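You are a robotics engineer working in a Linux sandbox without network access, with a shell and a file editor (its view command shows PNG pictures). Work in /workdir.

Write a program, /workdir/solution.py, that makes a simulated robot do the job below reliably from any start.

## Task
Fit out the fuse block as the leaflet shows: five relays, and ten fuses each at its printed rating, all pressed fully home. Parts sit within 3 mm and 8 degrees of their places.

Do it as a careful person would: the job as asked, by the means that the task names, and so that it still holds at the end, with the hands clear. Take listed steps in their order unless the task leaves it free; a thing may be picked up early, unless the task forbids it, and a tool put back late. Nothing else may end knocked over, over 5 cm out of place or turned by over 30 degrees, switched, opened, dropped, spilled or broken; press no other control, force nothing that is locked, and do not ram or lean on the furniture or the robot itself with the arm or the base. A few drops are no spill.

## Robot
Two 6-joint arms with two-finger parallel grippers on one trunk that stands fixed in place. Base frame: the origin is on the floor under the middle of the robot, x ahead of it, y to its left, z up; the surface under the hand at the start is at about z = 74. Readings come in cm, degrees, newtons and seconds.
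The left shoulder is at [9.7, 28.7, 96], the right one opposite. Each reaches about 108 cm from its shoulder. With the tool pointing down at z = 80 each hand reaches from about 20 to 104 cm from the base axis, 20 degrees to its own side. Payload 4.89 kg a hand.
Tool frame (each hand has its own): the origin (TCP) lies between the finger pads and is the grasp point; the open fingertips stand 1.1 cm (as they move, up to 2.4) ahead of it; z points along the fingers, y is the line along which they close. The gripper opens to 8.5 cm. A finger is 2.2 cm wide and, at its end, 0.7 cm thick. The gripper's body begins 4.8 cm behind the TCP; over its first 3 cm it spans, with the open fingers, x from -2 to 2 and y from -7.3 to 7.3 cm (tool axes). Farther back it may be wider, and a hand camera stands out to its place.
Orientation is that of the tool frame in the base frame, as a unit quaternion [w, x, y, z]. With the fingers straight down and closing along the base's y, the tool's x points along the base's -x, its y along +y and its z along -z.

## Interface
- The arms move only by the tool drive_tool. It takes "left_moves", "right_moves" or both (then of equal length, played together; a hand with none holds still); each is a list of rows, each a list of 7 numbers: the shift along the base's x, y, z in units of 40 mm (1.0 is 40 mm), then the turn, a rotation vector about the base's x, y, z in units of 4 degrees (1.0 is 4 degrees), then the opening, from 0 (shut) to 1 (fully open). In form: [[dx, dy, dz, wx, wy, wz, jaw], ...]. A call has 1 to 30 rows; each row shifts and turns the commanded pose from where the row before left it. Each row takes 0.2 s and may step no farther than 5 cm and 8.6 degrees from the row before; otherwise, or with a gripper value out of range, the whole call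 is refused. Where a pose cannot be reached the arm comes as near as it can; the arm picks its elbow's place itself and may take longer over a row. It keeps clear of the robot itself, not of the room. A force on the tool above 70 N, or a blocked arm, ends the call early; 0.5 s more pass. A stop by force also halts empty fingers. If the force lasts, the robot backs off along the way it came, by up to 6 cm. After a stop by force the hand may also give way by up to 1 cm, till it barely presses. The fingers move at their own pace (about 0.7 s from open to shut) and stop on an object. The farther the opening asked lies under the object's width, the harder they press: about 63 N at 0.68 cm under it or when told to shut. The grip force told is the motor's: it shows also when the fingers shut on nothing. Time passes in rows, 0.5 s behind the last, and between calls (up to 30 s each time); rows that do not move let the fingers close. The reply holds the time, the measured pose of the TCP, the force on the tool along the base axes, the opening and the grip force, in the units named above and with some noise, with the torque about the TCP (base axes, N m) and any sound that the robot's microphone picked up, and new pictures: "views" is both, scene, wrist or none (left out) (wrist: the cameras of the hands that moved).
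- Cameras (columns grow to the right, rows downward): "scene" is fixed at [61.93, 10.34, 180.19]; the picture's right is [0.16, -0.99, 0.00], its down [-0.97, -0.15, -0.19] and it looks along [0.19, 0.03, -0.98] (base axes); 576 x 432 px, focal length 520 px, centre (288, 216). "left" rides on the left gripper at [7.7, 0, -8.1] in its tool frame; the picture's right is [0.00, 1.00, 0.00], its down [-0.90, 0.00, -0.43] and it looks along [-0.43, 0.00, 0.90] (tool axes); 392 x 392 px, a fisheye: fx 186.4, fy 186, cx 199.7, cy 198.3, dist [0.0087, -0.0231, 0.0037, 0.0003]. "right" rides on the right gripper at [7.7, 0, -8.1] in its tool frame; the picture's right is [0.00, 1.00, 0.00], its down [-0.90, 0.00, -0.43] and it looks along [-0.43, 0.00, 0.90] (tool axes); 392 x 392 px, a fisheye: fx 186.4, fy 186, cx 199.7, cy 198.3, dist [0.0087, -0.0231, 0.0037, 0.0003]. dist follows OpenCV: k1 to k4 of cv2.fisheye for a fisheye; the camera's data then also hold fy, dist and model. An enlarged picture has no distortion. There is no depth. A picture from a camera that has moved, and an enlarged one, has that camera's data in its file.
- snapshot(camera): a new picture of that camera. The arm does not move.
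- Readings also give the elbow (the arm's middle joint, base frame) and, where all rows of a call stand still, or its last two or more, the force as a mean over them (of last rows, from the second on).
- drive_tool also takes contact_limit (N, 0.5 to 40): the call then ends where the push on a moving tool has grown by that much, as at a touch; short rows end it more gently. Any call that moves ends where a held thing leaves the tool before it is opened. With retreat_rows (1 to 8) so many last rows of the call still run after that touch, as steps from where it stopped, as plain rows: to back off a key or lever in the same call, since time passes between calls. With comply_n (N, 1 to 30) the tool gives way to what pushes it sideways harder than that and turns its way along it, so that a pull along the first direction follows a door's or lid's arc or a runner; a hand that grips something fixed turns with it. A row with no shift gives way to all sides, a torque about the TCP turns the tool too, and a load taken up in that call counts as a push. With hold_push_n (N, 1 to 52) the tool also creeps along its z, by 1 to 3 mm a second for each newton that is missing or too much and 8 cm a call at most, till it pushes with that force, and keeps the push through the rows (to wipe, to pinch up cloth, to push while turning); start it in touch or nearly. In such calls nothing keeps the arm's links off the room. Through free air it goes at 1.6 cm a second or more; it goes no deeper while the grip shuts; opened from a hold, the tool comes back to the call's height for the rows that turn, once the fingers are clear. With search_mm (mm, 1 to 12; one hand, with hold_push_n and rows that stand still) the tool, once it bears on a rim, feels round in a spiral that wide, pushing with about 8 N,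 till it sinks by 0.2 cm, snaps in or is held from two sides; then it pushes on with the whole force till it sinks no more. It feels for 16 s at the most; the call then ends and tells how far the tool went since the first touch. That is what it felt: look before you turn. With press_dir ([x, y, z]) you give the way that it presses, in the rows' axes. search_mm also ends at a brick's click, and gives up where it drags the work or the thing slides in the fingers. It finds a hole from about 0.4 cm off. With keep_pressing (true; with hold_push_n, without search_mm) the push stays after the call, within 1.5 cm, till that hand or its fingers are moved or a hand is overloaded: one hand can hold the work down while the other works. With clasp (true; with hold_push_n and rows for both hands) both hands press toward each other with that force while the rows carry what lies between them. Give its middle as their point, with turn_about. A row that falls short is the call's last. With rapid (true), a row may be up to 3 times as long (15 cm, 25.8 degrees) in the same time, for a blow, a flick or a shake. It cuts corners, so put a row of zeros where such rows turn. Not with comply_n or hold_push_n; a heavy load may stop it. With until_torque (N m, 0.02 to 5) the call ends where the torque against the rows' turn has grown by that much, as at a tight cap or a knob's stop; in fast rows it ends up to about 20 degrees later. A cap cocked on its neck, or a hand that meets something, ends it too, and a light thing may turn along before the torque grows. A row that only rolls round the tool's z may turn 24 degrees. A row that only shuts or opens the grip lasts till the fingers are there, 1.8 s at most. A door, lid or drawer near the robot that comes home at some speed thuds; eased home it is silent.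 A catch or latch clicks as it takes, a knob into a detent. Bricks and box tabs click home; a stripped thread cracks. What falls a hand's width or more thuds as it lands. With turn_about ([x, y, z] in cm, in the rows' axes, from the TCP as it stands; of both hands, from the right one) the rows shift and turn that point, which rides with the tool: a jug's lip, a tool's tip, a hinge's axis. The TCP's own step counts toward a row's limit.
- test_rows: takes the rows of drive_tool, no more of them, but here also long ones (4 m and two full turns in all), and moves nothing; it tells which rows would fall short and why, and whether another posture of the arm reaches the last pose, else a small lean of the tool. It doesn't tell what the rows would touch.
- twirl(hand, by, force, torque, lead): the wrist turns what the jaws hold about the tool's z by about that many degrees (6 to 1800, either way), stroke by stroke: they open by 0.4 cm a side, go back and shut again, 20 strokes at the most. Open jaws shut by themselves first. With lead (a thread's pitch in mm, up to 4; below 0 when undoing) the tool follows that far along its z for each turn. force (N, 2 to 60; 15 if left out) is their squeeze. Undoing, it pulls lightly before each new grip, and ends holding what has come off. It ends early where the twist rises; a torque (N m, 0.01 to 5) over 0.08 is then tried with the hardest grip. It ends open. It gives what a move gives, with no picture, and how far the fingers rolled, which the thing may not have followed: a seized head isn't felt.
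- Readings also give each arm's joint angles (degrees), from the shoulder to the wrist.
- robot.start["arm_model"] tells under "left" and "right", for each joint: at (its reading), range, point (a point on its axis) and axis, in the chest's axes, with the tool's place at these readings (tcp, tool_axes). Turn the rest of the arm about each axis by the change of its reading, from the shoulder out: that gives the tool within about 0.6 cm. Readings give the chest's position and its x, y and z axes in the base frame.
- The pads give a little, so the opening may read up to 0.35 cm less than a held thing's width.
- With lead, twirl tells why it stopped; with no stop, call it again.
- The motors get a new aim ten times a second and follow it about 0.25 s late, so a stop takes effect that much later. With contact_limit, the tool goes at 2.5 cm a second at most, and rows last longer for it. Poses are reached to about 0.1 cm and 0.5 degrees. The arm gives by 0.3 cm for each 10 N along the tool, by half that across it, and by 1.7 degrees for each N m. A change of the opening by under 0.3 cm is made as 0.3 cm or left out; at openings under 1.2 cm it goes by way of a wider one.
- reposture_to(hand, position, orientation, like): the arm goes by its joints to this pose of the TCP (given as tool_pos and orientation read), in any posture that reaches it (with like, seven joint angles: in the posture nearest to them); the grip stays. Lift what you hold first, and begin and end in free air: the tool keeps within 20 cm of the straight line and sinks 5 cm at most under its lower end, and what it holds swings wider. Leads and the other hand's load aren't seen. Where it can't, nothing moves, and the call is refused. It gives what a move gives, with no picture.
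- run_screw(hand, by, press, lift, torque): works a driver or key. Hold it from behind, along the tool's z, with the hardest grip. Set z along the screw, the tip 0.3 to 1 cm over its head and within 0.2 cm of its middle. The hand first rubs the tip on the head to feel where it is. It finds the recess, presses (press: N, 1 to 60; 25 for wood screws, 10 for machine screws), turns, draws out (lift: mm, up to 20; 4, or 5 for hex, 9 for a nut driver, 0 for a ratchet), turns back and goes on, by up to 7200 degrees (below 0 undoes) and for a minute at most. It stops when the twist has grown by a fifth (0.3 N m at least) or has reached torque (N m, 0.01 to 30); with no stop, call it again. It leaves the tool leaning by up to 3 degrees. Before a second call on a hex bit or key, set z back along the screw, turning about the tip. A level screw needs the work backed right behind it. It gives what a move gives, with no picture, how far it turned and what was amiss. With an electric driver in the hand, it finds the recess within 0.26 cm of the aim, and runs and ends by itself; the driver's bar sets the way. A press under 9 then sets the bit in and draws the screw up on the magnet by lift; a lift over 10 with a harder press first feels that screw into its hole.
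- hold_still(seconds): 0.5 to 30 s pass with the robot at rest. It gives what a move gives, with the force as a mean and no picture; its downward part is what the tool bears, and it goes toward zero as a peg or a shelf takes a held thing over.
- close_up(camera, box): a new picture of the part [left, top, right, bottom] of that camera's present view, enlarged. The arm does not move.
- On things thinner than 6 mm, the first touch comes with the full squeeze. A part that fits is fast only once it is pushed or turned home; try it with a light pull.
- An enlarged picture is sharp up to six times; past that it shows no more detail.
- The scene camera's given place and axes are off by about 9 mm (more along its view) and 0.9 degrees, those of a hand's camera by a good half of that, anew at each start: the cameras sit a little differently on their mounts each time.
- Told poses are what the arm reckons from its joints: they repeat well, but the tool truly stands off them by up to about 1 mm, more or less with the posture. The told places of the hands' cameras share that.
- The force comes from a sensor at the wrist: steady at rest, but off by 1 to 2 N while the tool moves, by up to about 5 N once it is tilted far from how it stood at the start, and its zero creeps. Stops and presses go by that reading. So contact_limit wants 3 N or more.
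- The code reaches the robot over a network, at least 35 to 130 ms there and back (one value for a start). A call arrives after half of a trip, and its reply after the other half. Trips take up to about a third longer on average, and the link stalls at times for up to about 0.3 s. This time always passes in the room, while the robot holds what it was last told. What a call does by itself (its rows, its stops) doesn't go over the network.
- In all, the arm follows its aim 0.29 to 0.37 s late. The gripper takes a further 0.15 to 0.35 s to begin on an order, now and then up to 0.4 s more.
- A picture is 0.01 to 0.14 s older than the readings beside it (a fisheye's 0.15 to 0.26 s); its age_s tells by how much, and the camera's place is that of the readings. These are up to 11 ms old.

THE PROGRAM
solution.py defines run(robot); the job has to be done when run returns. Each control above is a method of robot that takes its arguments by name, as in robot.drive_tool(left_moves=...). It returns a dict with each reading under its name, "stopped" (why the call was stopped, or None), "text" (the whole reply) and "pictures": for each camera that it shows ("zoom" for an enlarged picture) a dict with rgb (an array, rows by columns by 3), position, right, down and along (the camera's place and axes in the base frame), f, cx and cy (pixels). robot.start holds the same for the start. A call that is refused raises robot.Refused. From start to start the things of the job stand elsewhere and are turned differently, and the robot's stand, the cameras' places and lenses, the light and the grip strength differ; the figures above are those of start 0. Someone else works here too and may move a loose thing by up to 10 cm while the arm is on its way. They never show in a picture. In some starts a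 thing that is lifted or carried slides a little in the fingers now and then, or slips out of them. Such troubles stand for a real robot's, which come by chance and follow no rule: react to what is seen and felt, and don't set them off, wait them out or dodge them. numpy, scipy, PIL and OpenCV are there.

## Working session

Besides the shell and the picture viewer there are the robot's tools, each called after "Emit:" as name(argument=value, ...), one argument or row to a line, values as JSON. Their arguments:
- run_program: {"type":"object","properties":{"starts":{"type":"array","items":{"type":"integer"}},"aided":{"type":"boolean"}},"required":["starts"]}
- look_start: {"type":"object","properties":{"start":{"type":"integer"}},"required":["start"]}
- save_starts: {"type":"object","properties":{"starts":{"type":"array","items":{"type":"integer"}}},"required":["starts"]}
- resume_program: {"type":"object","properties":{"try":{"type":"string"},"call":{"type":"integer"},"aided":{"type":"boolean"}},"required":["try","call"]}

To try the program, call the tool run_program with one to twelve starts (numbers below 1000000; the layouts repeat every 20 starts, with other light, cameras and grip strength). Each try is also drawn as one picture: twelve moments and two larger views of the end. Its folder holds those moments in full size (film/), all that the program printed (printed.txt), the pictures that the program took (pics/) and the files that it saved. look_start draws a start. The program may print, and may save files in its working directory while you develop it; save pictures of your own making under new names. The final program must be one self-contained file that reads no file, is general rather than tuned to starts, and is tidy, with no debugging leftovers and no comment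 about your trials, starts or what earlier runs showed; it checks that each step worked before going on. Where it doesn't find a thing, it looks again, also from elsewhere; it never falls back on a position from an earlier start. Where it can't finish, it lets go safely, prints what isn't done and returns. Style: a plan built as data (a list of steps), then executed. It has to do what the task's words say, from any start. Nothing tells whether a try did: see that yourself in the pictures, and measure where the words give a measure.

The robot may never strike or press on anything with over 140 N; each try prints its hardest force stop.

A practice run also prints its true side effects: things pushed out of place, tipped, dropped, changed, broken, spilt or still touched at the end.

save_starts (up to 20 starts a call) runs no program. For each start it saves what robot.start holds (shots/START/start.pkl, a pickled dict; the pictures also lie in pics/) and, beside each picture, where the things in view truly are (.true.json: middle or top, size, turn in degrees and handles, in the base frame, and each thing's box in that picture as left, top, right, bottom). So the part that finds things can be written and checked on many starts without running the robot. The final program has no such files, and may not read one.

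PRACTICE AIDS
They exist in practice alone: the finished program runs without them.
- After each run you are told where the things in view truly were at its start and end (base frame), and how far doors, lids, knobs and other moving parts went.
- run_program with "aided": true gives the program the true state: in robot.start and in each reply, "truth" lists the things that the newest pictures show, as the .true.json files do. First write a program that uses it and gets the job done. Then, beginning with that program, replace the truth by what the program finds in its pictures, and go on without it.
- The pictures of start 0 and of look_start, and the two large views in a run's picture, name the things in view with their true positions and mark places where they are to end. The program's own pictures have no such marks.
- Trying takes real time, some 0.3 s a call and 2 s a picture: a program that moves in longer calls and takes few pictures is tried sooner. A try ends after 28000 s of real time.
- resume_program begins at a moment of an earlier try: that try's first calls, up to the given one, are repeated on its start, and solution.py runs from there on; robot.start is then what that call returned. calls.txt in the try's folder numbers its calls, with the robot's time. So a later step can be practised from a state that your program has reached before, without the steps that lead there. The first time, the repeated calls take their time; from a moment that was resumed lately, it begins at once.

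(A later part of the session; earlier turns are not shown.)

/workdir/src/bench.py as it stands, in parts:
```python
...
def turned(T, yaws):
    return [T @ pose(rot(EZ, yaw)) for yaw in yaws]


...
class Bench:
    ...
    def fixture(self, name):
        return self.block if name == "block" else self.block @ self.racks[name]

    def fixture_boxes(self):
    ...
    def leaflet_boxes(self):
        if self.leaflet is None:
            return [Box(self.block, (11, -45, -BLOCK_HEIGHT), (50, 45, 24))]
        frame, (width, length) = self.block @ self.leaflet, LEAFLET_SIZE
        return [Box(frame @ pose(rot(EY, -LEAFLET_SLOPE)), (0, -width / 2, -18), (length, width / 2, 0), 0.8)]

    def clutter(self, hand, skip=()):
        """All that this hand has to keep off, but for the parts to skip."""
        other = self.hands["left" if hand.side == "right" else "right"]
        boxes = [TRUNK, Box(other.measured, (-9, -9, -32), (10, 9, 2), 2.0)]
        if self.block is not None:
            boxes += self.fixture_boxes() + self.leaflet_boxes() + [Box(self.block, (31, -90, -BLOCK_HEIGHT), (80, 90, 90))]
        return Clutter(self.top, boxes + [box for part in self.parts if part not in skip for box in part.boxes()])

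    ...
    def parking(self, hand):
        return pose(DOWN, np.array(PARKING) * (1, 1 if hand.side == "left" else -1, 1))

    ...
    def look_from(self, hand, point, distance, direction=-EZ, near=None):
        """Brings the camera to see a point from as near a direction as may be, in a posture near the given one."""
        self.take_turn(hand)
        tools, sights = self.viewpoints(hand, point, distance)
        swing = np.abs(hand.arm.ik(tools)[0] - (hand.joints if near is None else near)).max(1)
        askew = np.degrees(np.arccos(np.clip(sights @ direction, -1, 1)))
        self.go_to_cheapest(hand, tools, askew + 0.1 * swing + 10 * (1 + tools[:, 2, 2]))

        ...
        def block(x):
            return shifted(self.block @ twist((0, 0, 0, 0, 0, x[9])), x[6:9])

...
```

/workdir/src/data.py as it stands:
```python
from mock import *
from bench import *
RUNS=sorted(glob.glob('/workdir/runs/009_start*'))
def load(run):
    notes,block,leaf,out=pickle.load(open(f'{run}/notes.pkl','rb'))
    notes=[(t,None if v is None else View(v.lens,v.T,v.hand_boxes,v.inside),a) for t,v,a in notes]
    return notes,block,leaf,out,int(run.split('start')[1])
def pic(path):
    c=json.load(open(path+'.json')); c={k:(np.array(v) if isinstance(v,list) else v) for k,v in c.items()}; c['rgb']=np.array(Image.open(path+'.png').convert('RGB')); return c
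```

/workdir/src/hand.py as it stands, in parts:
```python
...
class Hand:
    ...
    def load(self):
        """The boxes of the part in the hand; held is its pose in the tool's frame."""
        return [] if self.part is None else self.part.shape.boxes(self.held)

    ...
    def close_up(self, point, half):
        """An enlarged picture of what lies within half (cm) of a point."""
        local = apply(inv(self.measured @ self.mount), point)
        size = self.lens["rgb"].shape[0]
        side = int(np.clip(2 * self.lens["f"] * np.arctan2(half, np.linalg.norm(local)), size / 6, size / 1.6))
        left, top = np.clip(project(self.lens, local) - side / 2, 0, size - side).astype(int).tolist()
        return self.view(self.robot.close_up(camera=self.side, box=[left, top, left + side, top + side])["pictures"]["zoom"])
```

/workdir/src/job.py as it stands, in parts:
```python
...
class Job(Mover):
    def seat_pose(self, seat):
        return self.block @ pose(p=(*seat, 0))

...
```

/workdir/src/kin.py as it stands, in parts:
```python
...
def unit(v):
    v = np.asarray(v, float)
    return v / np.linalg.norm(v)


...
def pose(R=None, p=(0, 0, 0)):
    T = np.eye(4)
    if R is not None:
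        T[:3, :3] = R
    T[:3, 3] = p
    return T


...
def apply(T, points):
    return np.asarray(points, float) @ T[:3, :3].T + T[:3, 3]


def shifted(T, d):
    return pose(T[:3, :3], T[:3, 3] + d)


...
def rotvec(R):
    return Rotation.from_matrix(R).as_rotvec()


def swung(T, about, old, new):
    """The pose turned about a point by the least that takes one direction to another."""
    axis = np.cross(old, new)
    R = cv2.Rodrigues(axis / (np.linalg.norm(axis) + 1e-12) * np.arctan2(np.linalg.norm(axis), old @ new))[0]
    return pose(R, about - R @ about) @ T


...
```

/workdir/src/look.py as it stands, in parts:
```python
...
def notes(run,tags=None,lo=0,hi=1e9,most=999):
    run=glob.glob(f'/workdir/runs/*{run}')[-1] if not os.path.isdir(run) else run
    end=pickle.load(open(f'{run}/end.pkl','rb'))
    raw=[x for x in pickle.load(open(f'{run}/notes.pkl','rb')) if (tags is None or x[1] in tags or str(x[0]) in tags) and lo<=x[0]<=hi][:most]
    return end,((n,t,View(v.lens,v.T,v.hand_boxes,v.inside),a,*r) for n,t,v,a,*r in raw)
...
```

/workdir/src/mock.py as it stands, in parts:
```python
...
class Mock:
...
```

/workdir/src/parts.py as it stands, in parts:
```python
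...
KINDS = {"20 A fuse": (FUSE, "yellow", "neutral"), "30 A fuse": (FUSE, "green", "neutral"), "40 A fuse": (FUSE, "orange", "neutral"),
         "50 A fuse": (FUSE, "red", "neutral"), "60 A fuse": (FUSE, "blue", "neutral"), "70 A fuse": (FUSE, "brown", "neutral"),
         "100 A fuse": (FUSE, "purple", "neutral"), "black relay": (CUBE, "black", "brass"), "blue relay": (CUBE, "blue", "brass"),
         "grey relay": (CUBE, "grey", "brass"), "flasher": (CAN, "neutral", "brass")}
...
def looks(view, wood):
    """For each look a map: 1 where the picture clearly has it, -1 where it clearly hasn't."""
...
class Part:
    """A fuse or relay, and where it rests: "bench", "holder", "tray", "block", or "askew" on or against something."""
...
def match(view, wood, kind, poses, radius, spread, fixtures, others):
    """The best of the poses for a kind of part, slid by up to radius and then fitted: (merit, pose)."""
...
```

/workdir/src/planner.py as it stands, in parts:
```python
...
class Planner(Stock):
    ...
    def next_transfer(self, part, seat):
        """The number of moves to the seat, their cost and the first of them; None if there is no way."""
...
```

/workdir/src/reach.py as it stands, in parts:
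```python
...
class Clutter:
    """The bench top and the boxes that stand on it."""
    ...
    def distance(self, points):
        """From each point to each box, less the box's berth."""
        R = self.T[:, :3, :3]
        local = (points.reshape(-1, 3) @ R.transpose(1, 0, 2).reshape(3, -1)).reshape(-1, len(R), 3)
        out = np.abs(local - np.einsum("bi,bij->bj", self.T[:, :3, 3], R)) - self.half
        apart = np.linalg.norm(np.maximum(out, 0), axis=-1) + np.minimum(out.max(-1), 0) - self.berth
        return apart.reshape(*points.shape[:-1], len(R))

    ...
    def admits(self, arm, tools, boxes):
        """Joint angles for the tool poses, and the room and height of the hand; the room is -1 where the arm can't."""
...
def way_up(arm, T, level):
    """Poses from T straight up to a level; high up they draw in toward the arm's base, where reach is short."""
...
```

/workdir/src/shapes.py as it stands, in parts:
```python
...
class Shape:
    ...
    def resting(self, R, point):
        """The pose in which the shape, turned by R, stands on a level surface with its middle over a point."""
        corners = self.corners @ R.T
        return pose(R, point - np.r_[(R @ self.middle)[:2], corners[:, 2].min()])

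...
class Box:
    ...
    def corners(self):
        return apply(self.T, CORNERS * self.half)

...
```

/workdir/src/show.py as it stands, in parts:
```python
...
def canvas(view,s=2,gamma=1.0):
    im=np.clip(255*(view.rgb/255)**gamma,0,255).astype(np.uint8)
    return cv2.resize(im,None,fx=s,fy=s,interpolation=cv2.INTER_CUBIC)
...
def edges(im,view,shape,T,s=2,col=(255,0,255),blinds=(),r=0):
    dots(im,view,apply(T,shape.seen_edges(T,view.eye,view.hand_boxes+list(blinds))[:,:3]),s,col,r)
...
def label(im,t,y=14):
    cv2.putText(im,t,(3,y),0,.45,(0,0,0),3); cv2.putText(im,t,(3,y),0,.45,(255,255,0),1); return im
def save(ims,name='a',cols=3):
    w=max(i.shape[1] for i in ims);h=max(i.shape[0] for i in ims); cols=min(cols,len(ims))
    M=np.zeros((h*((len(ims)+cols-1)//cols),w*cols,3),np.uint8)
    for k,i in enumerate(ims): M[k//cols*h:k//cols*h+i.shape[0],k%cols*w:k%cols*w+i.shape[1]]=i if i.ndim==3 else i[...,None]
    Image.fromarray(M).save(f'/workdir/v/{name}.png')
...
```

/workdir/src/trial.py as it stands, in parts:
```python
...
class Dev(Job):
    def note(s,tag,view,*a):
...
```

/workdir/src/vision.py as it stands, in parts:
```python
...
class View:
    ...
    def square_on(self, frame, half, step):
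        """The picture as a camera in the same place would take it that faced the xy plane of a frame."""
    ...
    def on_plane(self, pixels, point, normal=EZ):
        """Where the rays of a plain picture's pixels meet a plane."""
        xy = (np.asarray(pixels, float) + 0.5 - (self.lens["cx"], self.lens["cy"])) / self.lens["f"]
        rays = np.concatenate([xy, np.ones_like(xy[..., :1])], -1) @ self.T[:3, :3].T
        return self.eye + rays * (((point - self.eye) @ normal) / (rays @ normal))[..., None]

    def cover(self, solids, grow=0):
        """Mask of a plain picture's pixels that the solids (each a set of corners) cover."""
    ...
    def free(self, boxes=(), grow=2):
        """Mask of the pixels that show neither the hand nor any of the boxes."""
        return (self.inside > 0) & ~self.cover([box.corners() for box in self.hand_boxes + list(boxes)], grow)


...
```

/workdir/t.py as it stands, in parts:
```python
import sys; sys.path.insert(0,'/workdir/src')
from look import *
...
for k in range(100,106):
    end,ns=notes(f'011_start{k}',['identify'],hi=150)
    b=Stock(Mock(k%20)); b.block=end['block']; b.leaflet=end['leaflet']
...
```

View /workdir/v/a.png

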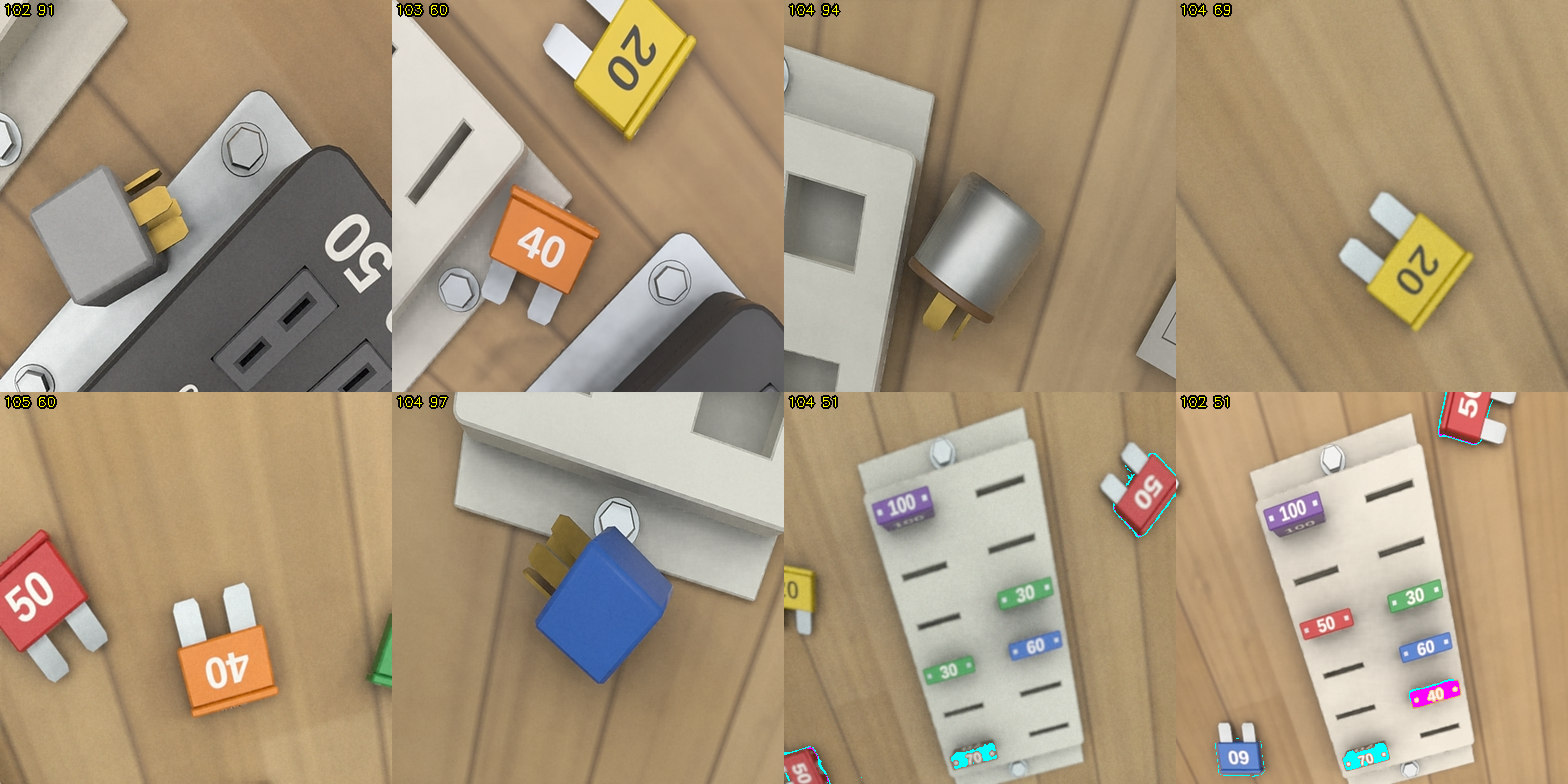

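```bash
cd /workdir/src; cat > stock.py <<'EOF'
from bench import *  # build: drop

# ---------------------------------------------------------------- the loose parts

# Each rack's hand, its places, the kinds that it takes, and the turns that they may have there.
RACKS = {"holder": ("left", HOLDER_SLOTS, [kind for kind in KINDS if KINDS[kind][0] is FUSE], (0,)),
         "tray": ("right", TRAY_POCKETS, [kind for kind in KINDS if KINDS[kind][0] is not FUSE], range(0, 90, 10))}

# Places to look down on, in the block's frame: round the fixtures, and farther out.
LOOKOUTS = [(x, side * y) for side in (1, -1) for x, y in ((9, 37), (7, 15), (-13, 14), (-13, 37))]
FAR_LOOKOUTS = [(-24, 0), (7, 0)] + [(x, side * y) for side in (1, -1) for x, y in ((-3, 24), (-25, 24), (-18, 54), (4, 54), (21, 36))]
WORK_AREA = (-40, -66), (27, 66)


def attitudes(tilts, yaws, rolls):
    return [rot(EZ, yaw) @ rot(EX, tilt) @ rot(EZ, roll) for tilt, yaw, roll in itertools.product(tilts, yaws, rolls)]


# The ways in which each shape rests on a level surface, and those in which it may lean on something.
RESTING = {FUSE: attitudes([90], range(0, 360, 10), [0, 90]) + attitudes([0, 180], range(0, 180, 10), [0]),
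           CUBE: attitudes([90], range(0, 360, 10), [0]) + attitudes([0, 180], range(0, 90, 10), [0]),
           CAN: attitudes([90], range(0, 360, 10), [0]) + attitudes([0, 180], [0], [0])}
LEANING = {shape: attitudes(range(18, 170, 18), range(0, 360, 15), rolls)
           for shape, rolls in ((FUSE, (0, 18, 40, 65, 90, -65, -40, -18)), (CUBE, (0, 18, 36, 54, 72)), (CAN, [0]))}

# How far a part's pose may be off, along (cm) and about (degrees) x, y and z.
LOOSE, SQUARE, RACKED = (0.3, 0.3, 0.3, 7, 7, 7), (0.3, 0.3, 0.06, 1.5, 1.5, 6), (0.15, 0.15, 0.05, 2, 2, 4)
POOR_MERIT, FAIR_MERIT, GOOD_MERIT = 1.2, 1.8, 2.15
FULL_MERIT = {FUSE: 3.2, CUBE: 3.3, CAN: 2.7}


class Stock(Bench):
    """Finds the parts and keeps track of them."""

    def loose(self, kind=None):
        return [part for part in self.parts if part.rest != "block" and kind in (None, part.kind)]

    def boxes_near(self, point, skip=None):
        return [box for part in self.parts if part is not skip and np.linalg.norm(part.middle - point) < 9 for box in part.boxes()]

    def rack_places(self, rack):
        return [self.fixture(rack) @ pose(p=(x, y, 0)) for x, y in RACKS[rack][1]]

    def taken(self, place, skip=None):
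        return any(part is not skip and np.linalg.norm(part.T[:3, 3] - place[:3, 3]) < 1.2 for part in self.parts)

    def supports(self, point):
        """The heights of what a part near a point may rest on."""
        boxes = self.fixture_boxes() + [part.boxes()[0] for part in self.parts if part.rest == "block"]
        tops = np.array([box.corners()[:, 2].max() for box in boxes])
        apart = Clutter(self.top, boxes).distance(np.array([np.r_[point[:2], top - 0.1] for top in tops])).diagonal()
        heights = [self.top]
        for top in np.sort(tops[apart < 1.5]):
            if top > heights[-1] + 0.9:
                heights.append(top)
        return heights

    def squared(self, shape, T):
        """Where a part rests, and its pose without the tilt and height that only a picture's errors give it."""
        middle, k = apply(T, shape.middle), np.abs(T[2, :3]).argmax()
        R = swung(T, middle, T[:3, k] * np.sign(T[2, k]), EZ)[:3, :3]
        if shape is CAN and k < 2:
            R = swung(T, middle, T[:3, 2], unit(T[:3, 2] * (1, 1, 0)))[:3, :3]
        for rack in RACKS:
            for place in self.rack_places(rack):
                if T[2, 2] > 0.99 and np.linalg.norm(T[:3, 3] - place[:3, 3]) < 0.6:
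                    return rack, pose(R, (*(middle - R @ shape.middle)[:2], place[2, 3]))
        ideal = shape.resting(R, np.r_[middle[:2], self.top])
        off, angle = gap(ideal @ pose(p=shape.middle), T @ pose(p=shape.middle))
        room, _ = Clutter(self.top, self.fixture_boxes()).room(ideal[None], shape.boxes(np.eye(4)))
        return ("bench", ideal) if off < 0.45 and angle < 7 and room[0] > -0.1 else ("askew", T)

    def best_match(self, hand, view, guesses, radius, spread):
        """The merit, pose and kind of the part that fits best, from each kind's guessed poses."""
        fixtures = self.fixture_boxes()
        results = [(*match(view, hand.wood, kind, poses, radius, spread, fixtures, self.boxes_near(poses[0][:3, 3])), kind)
                   for kind, poses in guesses]
        return sorted(results, key=lambda result: -result[0])

    def enter(self, view, merit, T, kind):
        """Notes a part if it fits its picture well, and tells whether it did."""
        self.note("identify", view, kind, merit, T)  # build: drop
        if merit > GOOD_MERIT - 0.3 * (kind == "70 A fuse"):
            self.parts.append(Part(kind, *self.squared(KINDS[kind][0], T)[::-1]))
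            return True
        return False

    def read_rack(self, rack):
        """Notes anew what stands in a rack."""
        side, _, kinds, yaws = RACKS[rack]
        hand, frame = self.hands[side], self.fixture(rack)
        self.look_from(hand, frame[:3, 3], 26)
        view = hand.close_up(frame[:3, 3], 9.5)
        self.parts = [part for part in self.parts if part.rest != rack]
        for place in sorted(self.rack_places(rack), key=lambda place: np.linalg.norm(place[:3, 3] - view.eye)):
            self.enter(view, *self.best_match(hand, view, [(kind, turned(place, yaws)) for kind in kinds], 0.35, RACKED)[0])

    def identify(self, hand, view, point):
        """Notes the part that a picture shows near a point, however it lies; tells whether there is one."""
        heights = self.supports(point)

        def guesses(kind, turns, middle, levels):
            shape, sight = KINDS[kind][0], middle - view.eye
            poses = [shape.resting(R, np.r_[middle[:2], height]) for R in turns[shape] for height in levels]
            return kind, [shifted(T, sight * (1, 1, 0) * (apply(T, shape.middle)[2] - middle[2]) / sight[2]) for T in poses]

        results = self.best_match(hand, view, [guesses(kind, RESTING, point, heights) for kind in KINDS], 2.8, LOOSE)
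        merit, T, kind = results[0]
        if POOR_MERIT < merit < FULL_MERIT[KINDS[kind][0]]:
            for rival, T, kind in results[:2]:
                shape = KINDS[kind][0]
                level = min(heights, key=lambda height: abs(height - apply(T, shape.corners)[:, 2].min()))
                if rival > merit - 0.6:
                    results += self.best_match(hand, view, [guesses(kind, LEANING, apply(T, shape.middle), [level])], 1.3, LOOSE)
        return self.enter(view, *max(results, key=lambda result: result[0]))

    def examine(self, point):
        hand = self.nearer_hand(point)
        self.look_from(hand, point, 21)
        return self.identify(hand, hand.close_up(point, 5.8), point)

    def spots(self, hand, view, point):
        """Where a picture shows something that isn't accounted for. Forgets the parts that it shows gone."""
        step, plane = 0.1, pose(p=(*point[:2], self.top + 0.6))
        flat = view.square_on(plane, 22, step)
        shown = flat.free(self.leaflet_boxes(), 8)
        bare, maps = shown & flat.free(self.fixture_boxes(), 4), looks(flat, hand.wood)
        strange = (shown & (maps["colour"] > 0)) | (bare & (maps["wood"] < 0))
        for part in self.loose():
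            solid = bare & flat.cover([apply(part.T, corners) for corners in part.shape.body])
            if solid.sum() * step ** 2 > 4 and strange[solid].mean() < 0.15:
                self.parts.remove(part)
        strange &= flat.free([box for part in self.parts for box in part.boxes()], 4)
        strange = cv2.morphologyEx(strange.astype(np.uint8), cv2.MORPH_OPEN, np.ones((4, 4), np.uint8))
        _, _, stats, middles = cv2.connectedComponentsWithStats(cv2.morphologyEx(strange, cv2.MORPH_CLOSE, np.ones((7, 7), np.uint8)))
        areas, spots = stats[1:, cv2.CC_STAT_AREA] * step ** 2, flat.on_plane(middles[1:], plane[:3, 3])
        places = apply(inv(self.block), spots)[:, :2]
        return list(spots[(areas > 0.5) & (areas < 45) & (places > WORK_AREA[0]).all(1) & (places < WORK_AREA[1]).all(1)])

    def scan(self, point):
        """Looks over the bench round a place, and notes the parts that lie there."""
        hand, point = self.nearer_hand(point), np.r_[point[:2], self.top]
        self.look_from(hand, point, 37)
        view, barren = hand.close_up(point, 18), []
        for _ in range(14):
            spots = [spot for spot in self.spots(hand, view, point) if all(np.linalg.norm(spot - old) > 1.0 for old in barren)]
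            if not _: self.note("spots", view, spots)  # build: drop
            if not spots:
                return
            spot = min(spots, key=lambda spot: np.linalg.norm(spot - point))
            barren.append(spot)
            with contextlib.suppress(Trouble):
                if self.examine(spot):
                    barren.pop()

    def nearer_hand(self, point):
        """The hand on that side of the block; near the middle, the one that is at work."""
        across = point[1] - self.block[1, 3]
        return self.working if abs(across) < 4 else self.hands["left" if across > 0 else "right"]
EOF
cat > ../t2.py <<'EOF'
import sys; sys.path.insert(0,'/workdir/src')
from look import *
ims=[]
for k,n in ((102,91),(103,60),(104,94),(104,69),(105,60),(104,97),(105,121),(104,841),(105,87),(105,81),(101,89),(100,85)):
    end,ns=notes(f'011_start{k}',[str(n)],most=1); x=next(ns); v=x[2]
    b=Stock(Mock(k%20)); b.block=end['block']; b.leaflet=end['leaflet']
    for sd,h in b.hands.items(): h.wood=end['hands'][sd][1]
    LOG=[]; b.note=lambda t,v,*a: LOG.append(a); t0=time.time()
    b.identify(b.hands[x[6]],v,v.on_plane(np.array([196,196]),np.array([0,0,b.top+.6])))
    kind,merit,T=LOG[0]; im=canvas(v,1,.8); edges(im,v,KINDS[kind][0],T,1,r=0); m=apply(T,KINDS[kind][0].middle)
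    t=min(x[4],key=lambda t:np.linalg.norm(t['centre']-m))
    print(k,n,kind,round(merit,2),[p.rest for p in b.parts],(m-t['centre']).round(2),t['name'],t['tilt'],round(np.degrees(np.arccos(T[2,2]))),round(time.time()-t0,1))
    ims.append(label(im,f'{k} {n} {kind} {merit:.1f}'))
save(ims,cols=4)
EOF
python ../t2.py
```

```text
102 91 grey relay 3.21 ['askew'] [ 0.16 -0.27 -0.39] grey relay 93 89 5.2
103 60 40 A fuse 3.31 ['askew'] [ 0.02 -0.03  0.11] orange fuse 85 86 2.3
104 94 flasher 3.11 ['bench'] [-0.05  0.08 -0.17] round flasher relay 91 91 1.6
104 69 20 A fuse 3.54 ['bench'] [ 0. -0. -0.] yellow fuse 88 88 1.3
105 60 40 A fuse 3.49 ['bench'] [-0.    0.08 -0.  ] orange fuse 88 88 3.1
104 97 blue relay 3.68 ['askew'] [-0.05  0.07  0.02] blue relay 90 90 6.2
105 121 flasher 2.76 ['askew'] [-0.05 -0.02 -0.25] round flasher relay 91 92 1.6
104 841 50 A fuse 2.99 ['askew'] [ 0.    0.01 -0.17] red fuse 100 88 8.0
105 87 20 A fuse 3.58 ['askew'] [ 0.02 -0.1  -0.14] yellow fuse 79 88 1.6
105 81 black relay 1.96 [] [ 7.46 -3.44  1.44] blue fuse 88 20 7.1
101 89 flasher 3.03 ['askew'] [-0.04  0.13 -0.08] round flasher relay 91 92 1.8
100 85 flasher 2.87 ['bench'] [ 0.07  0.12 -0.29] round flasher relay 91 91 1.7
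```

View /workdir/v/a.png

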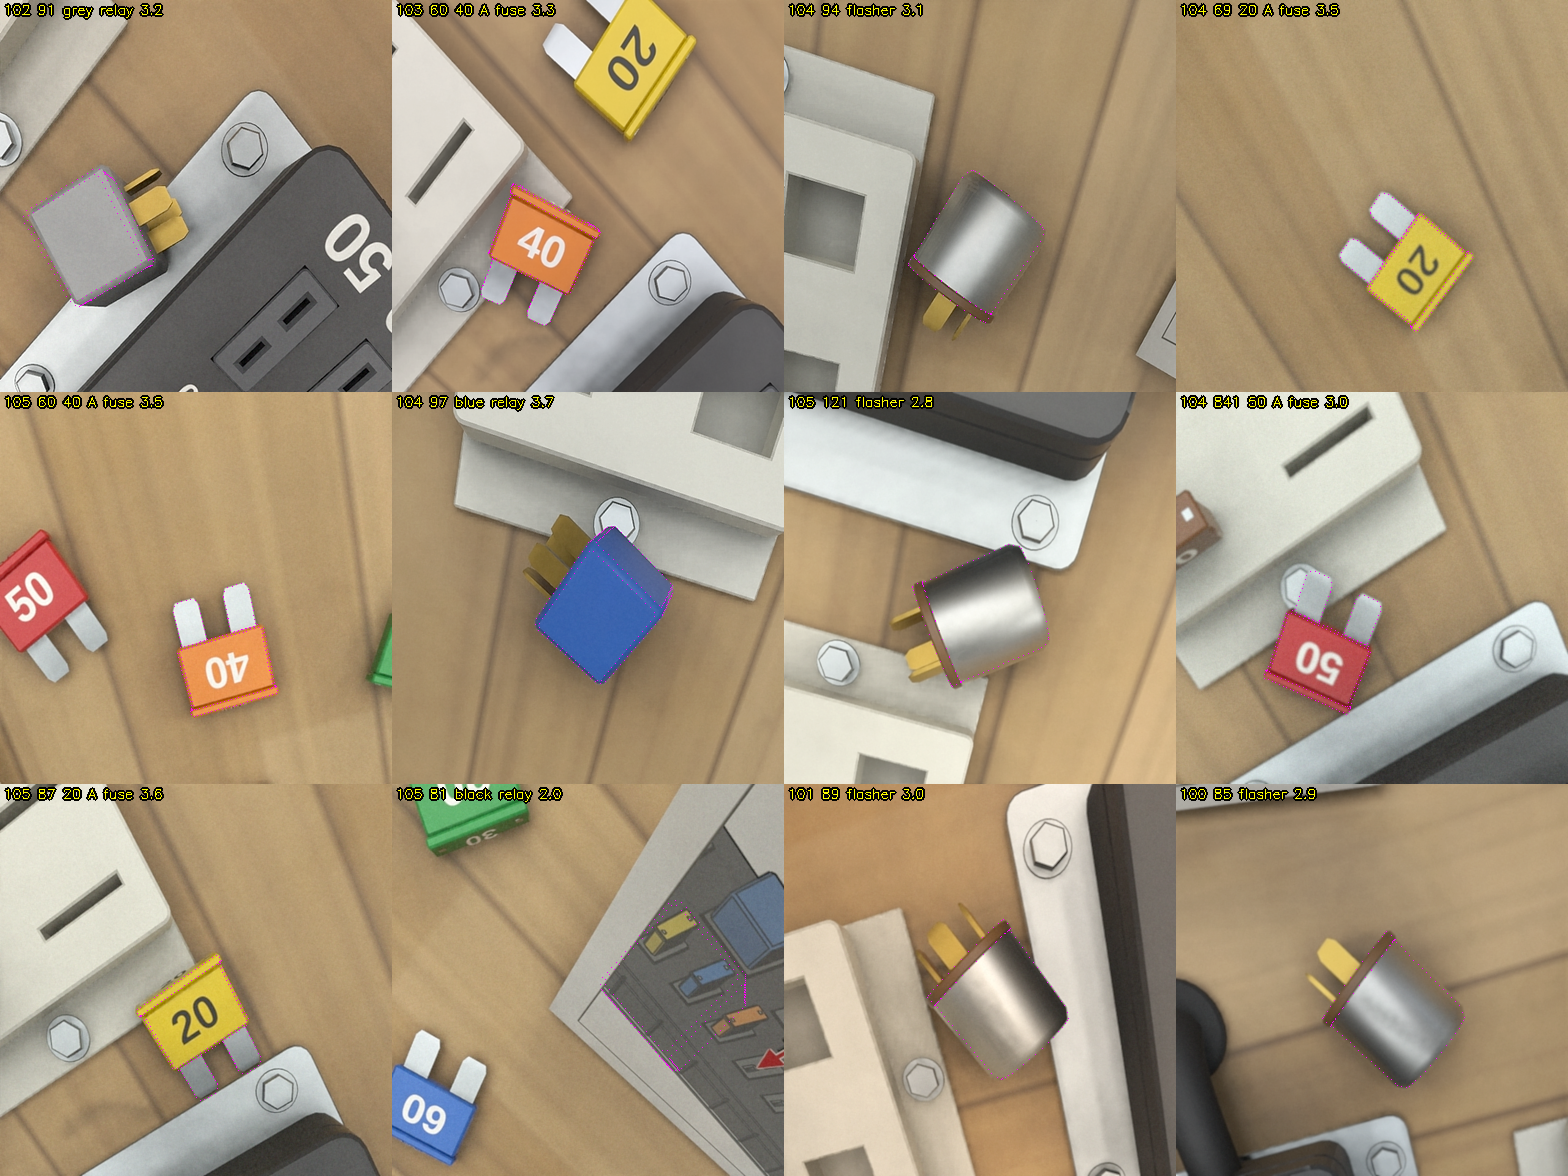

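```bash
cd /workdir/src; cat > ../t2.py <<'EOF'
import sys; sys.path.insert(0,'/workdir/src')
from look import *
end,ns=notes('011_start100',['load','seat'])
last=None;D=[];M=[]
for n,t,v,a,tr,parts,side,tool in ns:
    if t=='seat': d=inv(last)@v.T; D.append(np.r_[d[:3,3],np.degrees(rotvec(d[:3,:3]))])
    else:
        m=inv(end['hands'][side][2]@end['hands'][side][0])@inv(tool)@v.T; M.append(np.r_[m[:3,3],np.degrees(rotvec(m[:3,:3]))])
    last=v.T
print('cam-cam',np.std(D,0)); print('tool-cam',np.mean(M,0),np.std(M,0))
# no clear way
import glob
st=pickle.load(open(sorted(glob.glob('/workdir/runs/011_start104/state_12*.pkl'))[-1],'rb')); end=pickle.load(open('/workdir/runs/011_start104/end.pkl','rb'))
b=Job(Mock(4)); b.block=end['block']; b.leaflet=end['leaflet']; b.parts=[Part(k,T,r) for k,T,r in end['parts'] if k in KINDS]
b.working=h=b.hands['left']; b.hands['right'].measured=b.parking(b.hands['right'])
part=[p for p in b.loose('40 A fuse')][0]; print(apply(inv(b.block),part.middle))
w=b.next_transfer(part,b.seat_pose(FUSE_SEATS[7])); tr=w[-1]; print(w[:2],pp(tr.tool),h.arm.ik(tr.tool))
h.opening=h.width=tr.opening; goal=shifted(tr.tool,4*EZ); start=pose(DOWN,apply(b.block,(-2.2,0,7)))
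cl=b.clutter(h)
for height in (8.5,13.5,19,29):
    d=way_up(h.arm,goal,cl.bench+height); print(height,h.arm.ik(d)[1].round(),cl.admits(h.arm,d,h.boxes())[1:], h.arm.ik(d)[0][-1])
EOF
python ../t2.py
```

```text
cam-cam [0.003 0.005 0.006 0.002 0.002 0.002]
tool-cam [ 0.002 -0.004  0.003  0.034 -0.034  0.04 ] [0.017 0.017 0.013 0.054 0.07  0.063]Traceback (most recent call last):
  File "/workdir/src/../t2.py", line 16, in <module>
    part=[p for p in b.loose('40 A fuse')][0]; print(apply(inv(b.block),part.middle))
         ~~~~~~~~~~~~~~~~~~~~~~~~~~~~~~~~~^^^
IndexError: list index out of range
```

```bash
cd /workdir/src; sed -i "s/for k,T,r in end\['parts'\] if k in KINDS/for k,T,r in st['parts'] if k in KINDS/" ../t2.py; python ../t2.py
```

```text
cam-cam [0.003 0.005 0.006 0.002 0.002 0.002]
tool-cam [ 0.002 -0.004  0.003  0.034 -0.034  0.04 ] [0.017 0.017 0.013 0.054 0.07  0.063]
[ 5.451 45.086 -3.94 ]
(2, np.float64(23.96913540695907)) [  79.23   50.56   76.97   12.82 -139.51    4.67] (array([[-15.964,  77.579,  17.123,  54.83 ,  93.506,  -4.187]]), array([15.123]))
8.5 [11.  8.] (array([-1., -1.]), array([-1., -1.])) [-15.964  77.088   9.958  47.175  93.506  -4.187]
13.5 [11.  7. -2. 10. 16.] (array([-1. , -1. , -1. , -1. ,  1.5]), array([-1.   , -1.   , -1.   , -1.   , 11.044])) [-16.13   69.616  17.88   47.632  93.612  -4.315]
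19 [11.  7. -2. 14. 20. 25. 29.] (array([-1. , -1. , -1. ,  1.5,  1.5,  1.5,  1.5]), array([-1.   , -1.   , -1.   , 10.477, 12.499, 14.522, 16.544])) [-16.503  59.076  30.671  49.902  93.852  -4.602]
29 [11.  7. -2. 14. 20. 25. 29. 32. 34. 36. 38. 39.] (array([-1. , -1. , -1. ,  1.5,  1.5,  1.5,  1.5,  1.5,  1.5,  1.5,  1.5,  1.5]), array([-1.   , -1.   , -1.   , 10.465, 12.475, 14.485, 16.494, 18.504, 20.514, 22.524, 24.534, 26.544])) [-17.263  45.747  40.815  46.758  94.338  -5.187]
```

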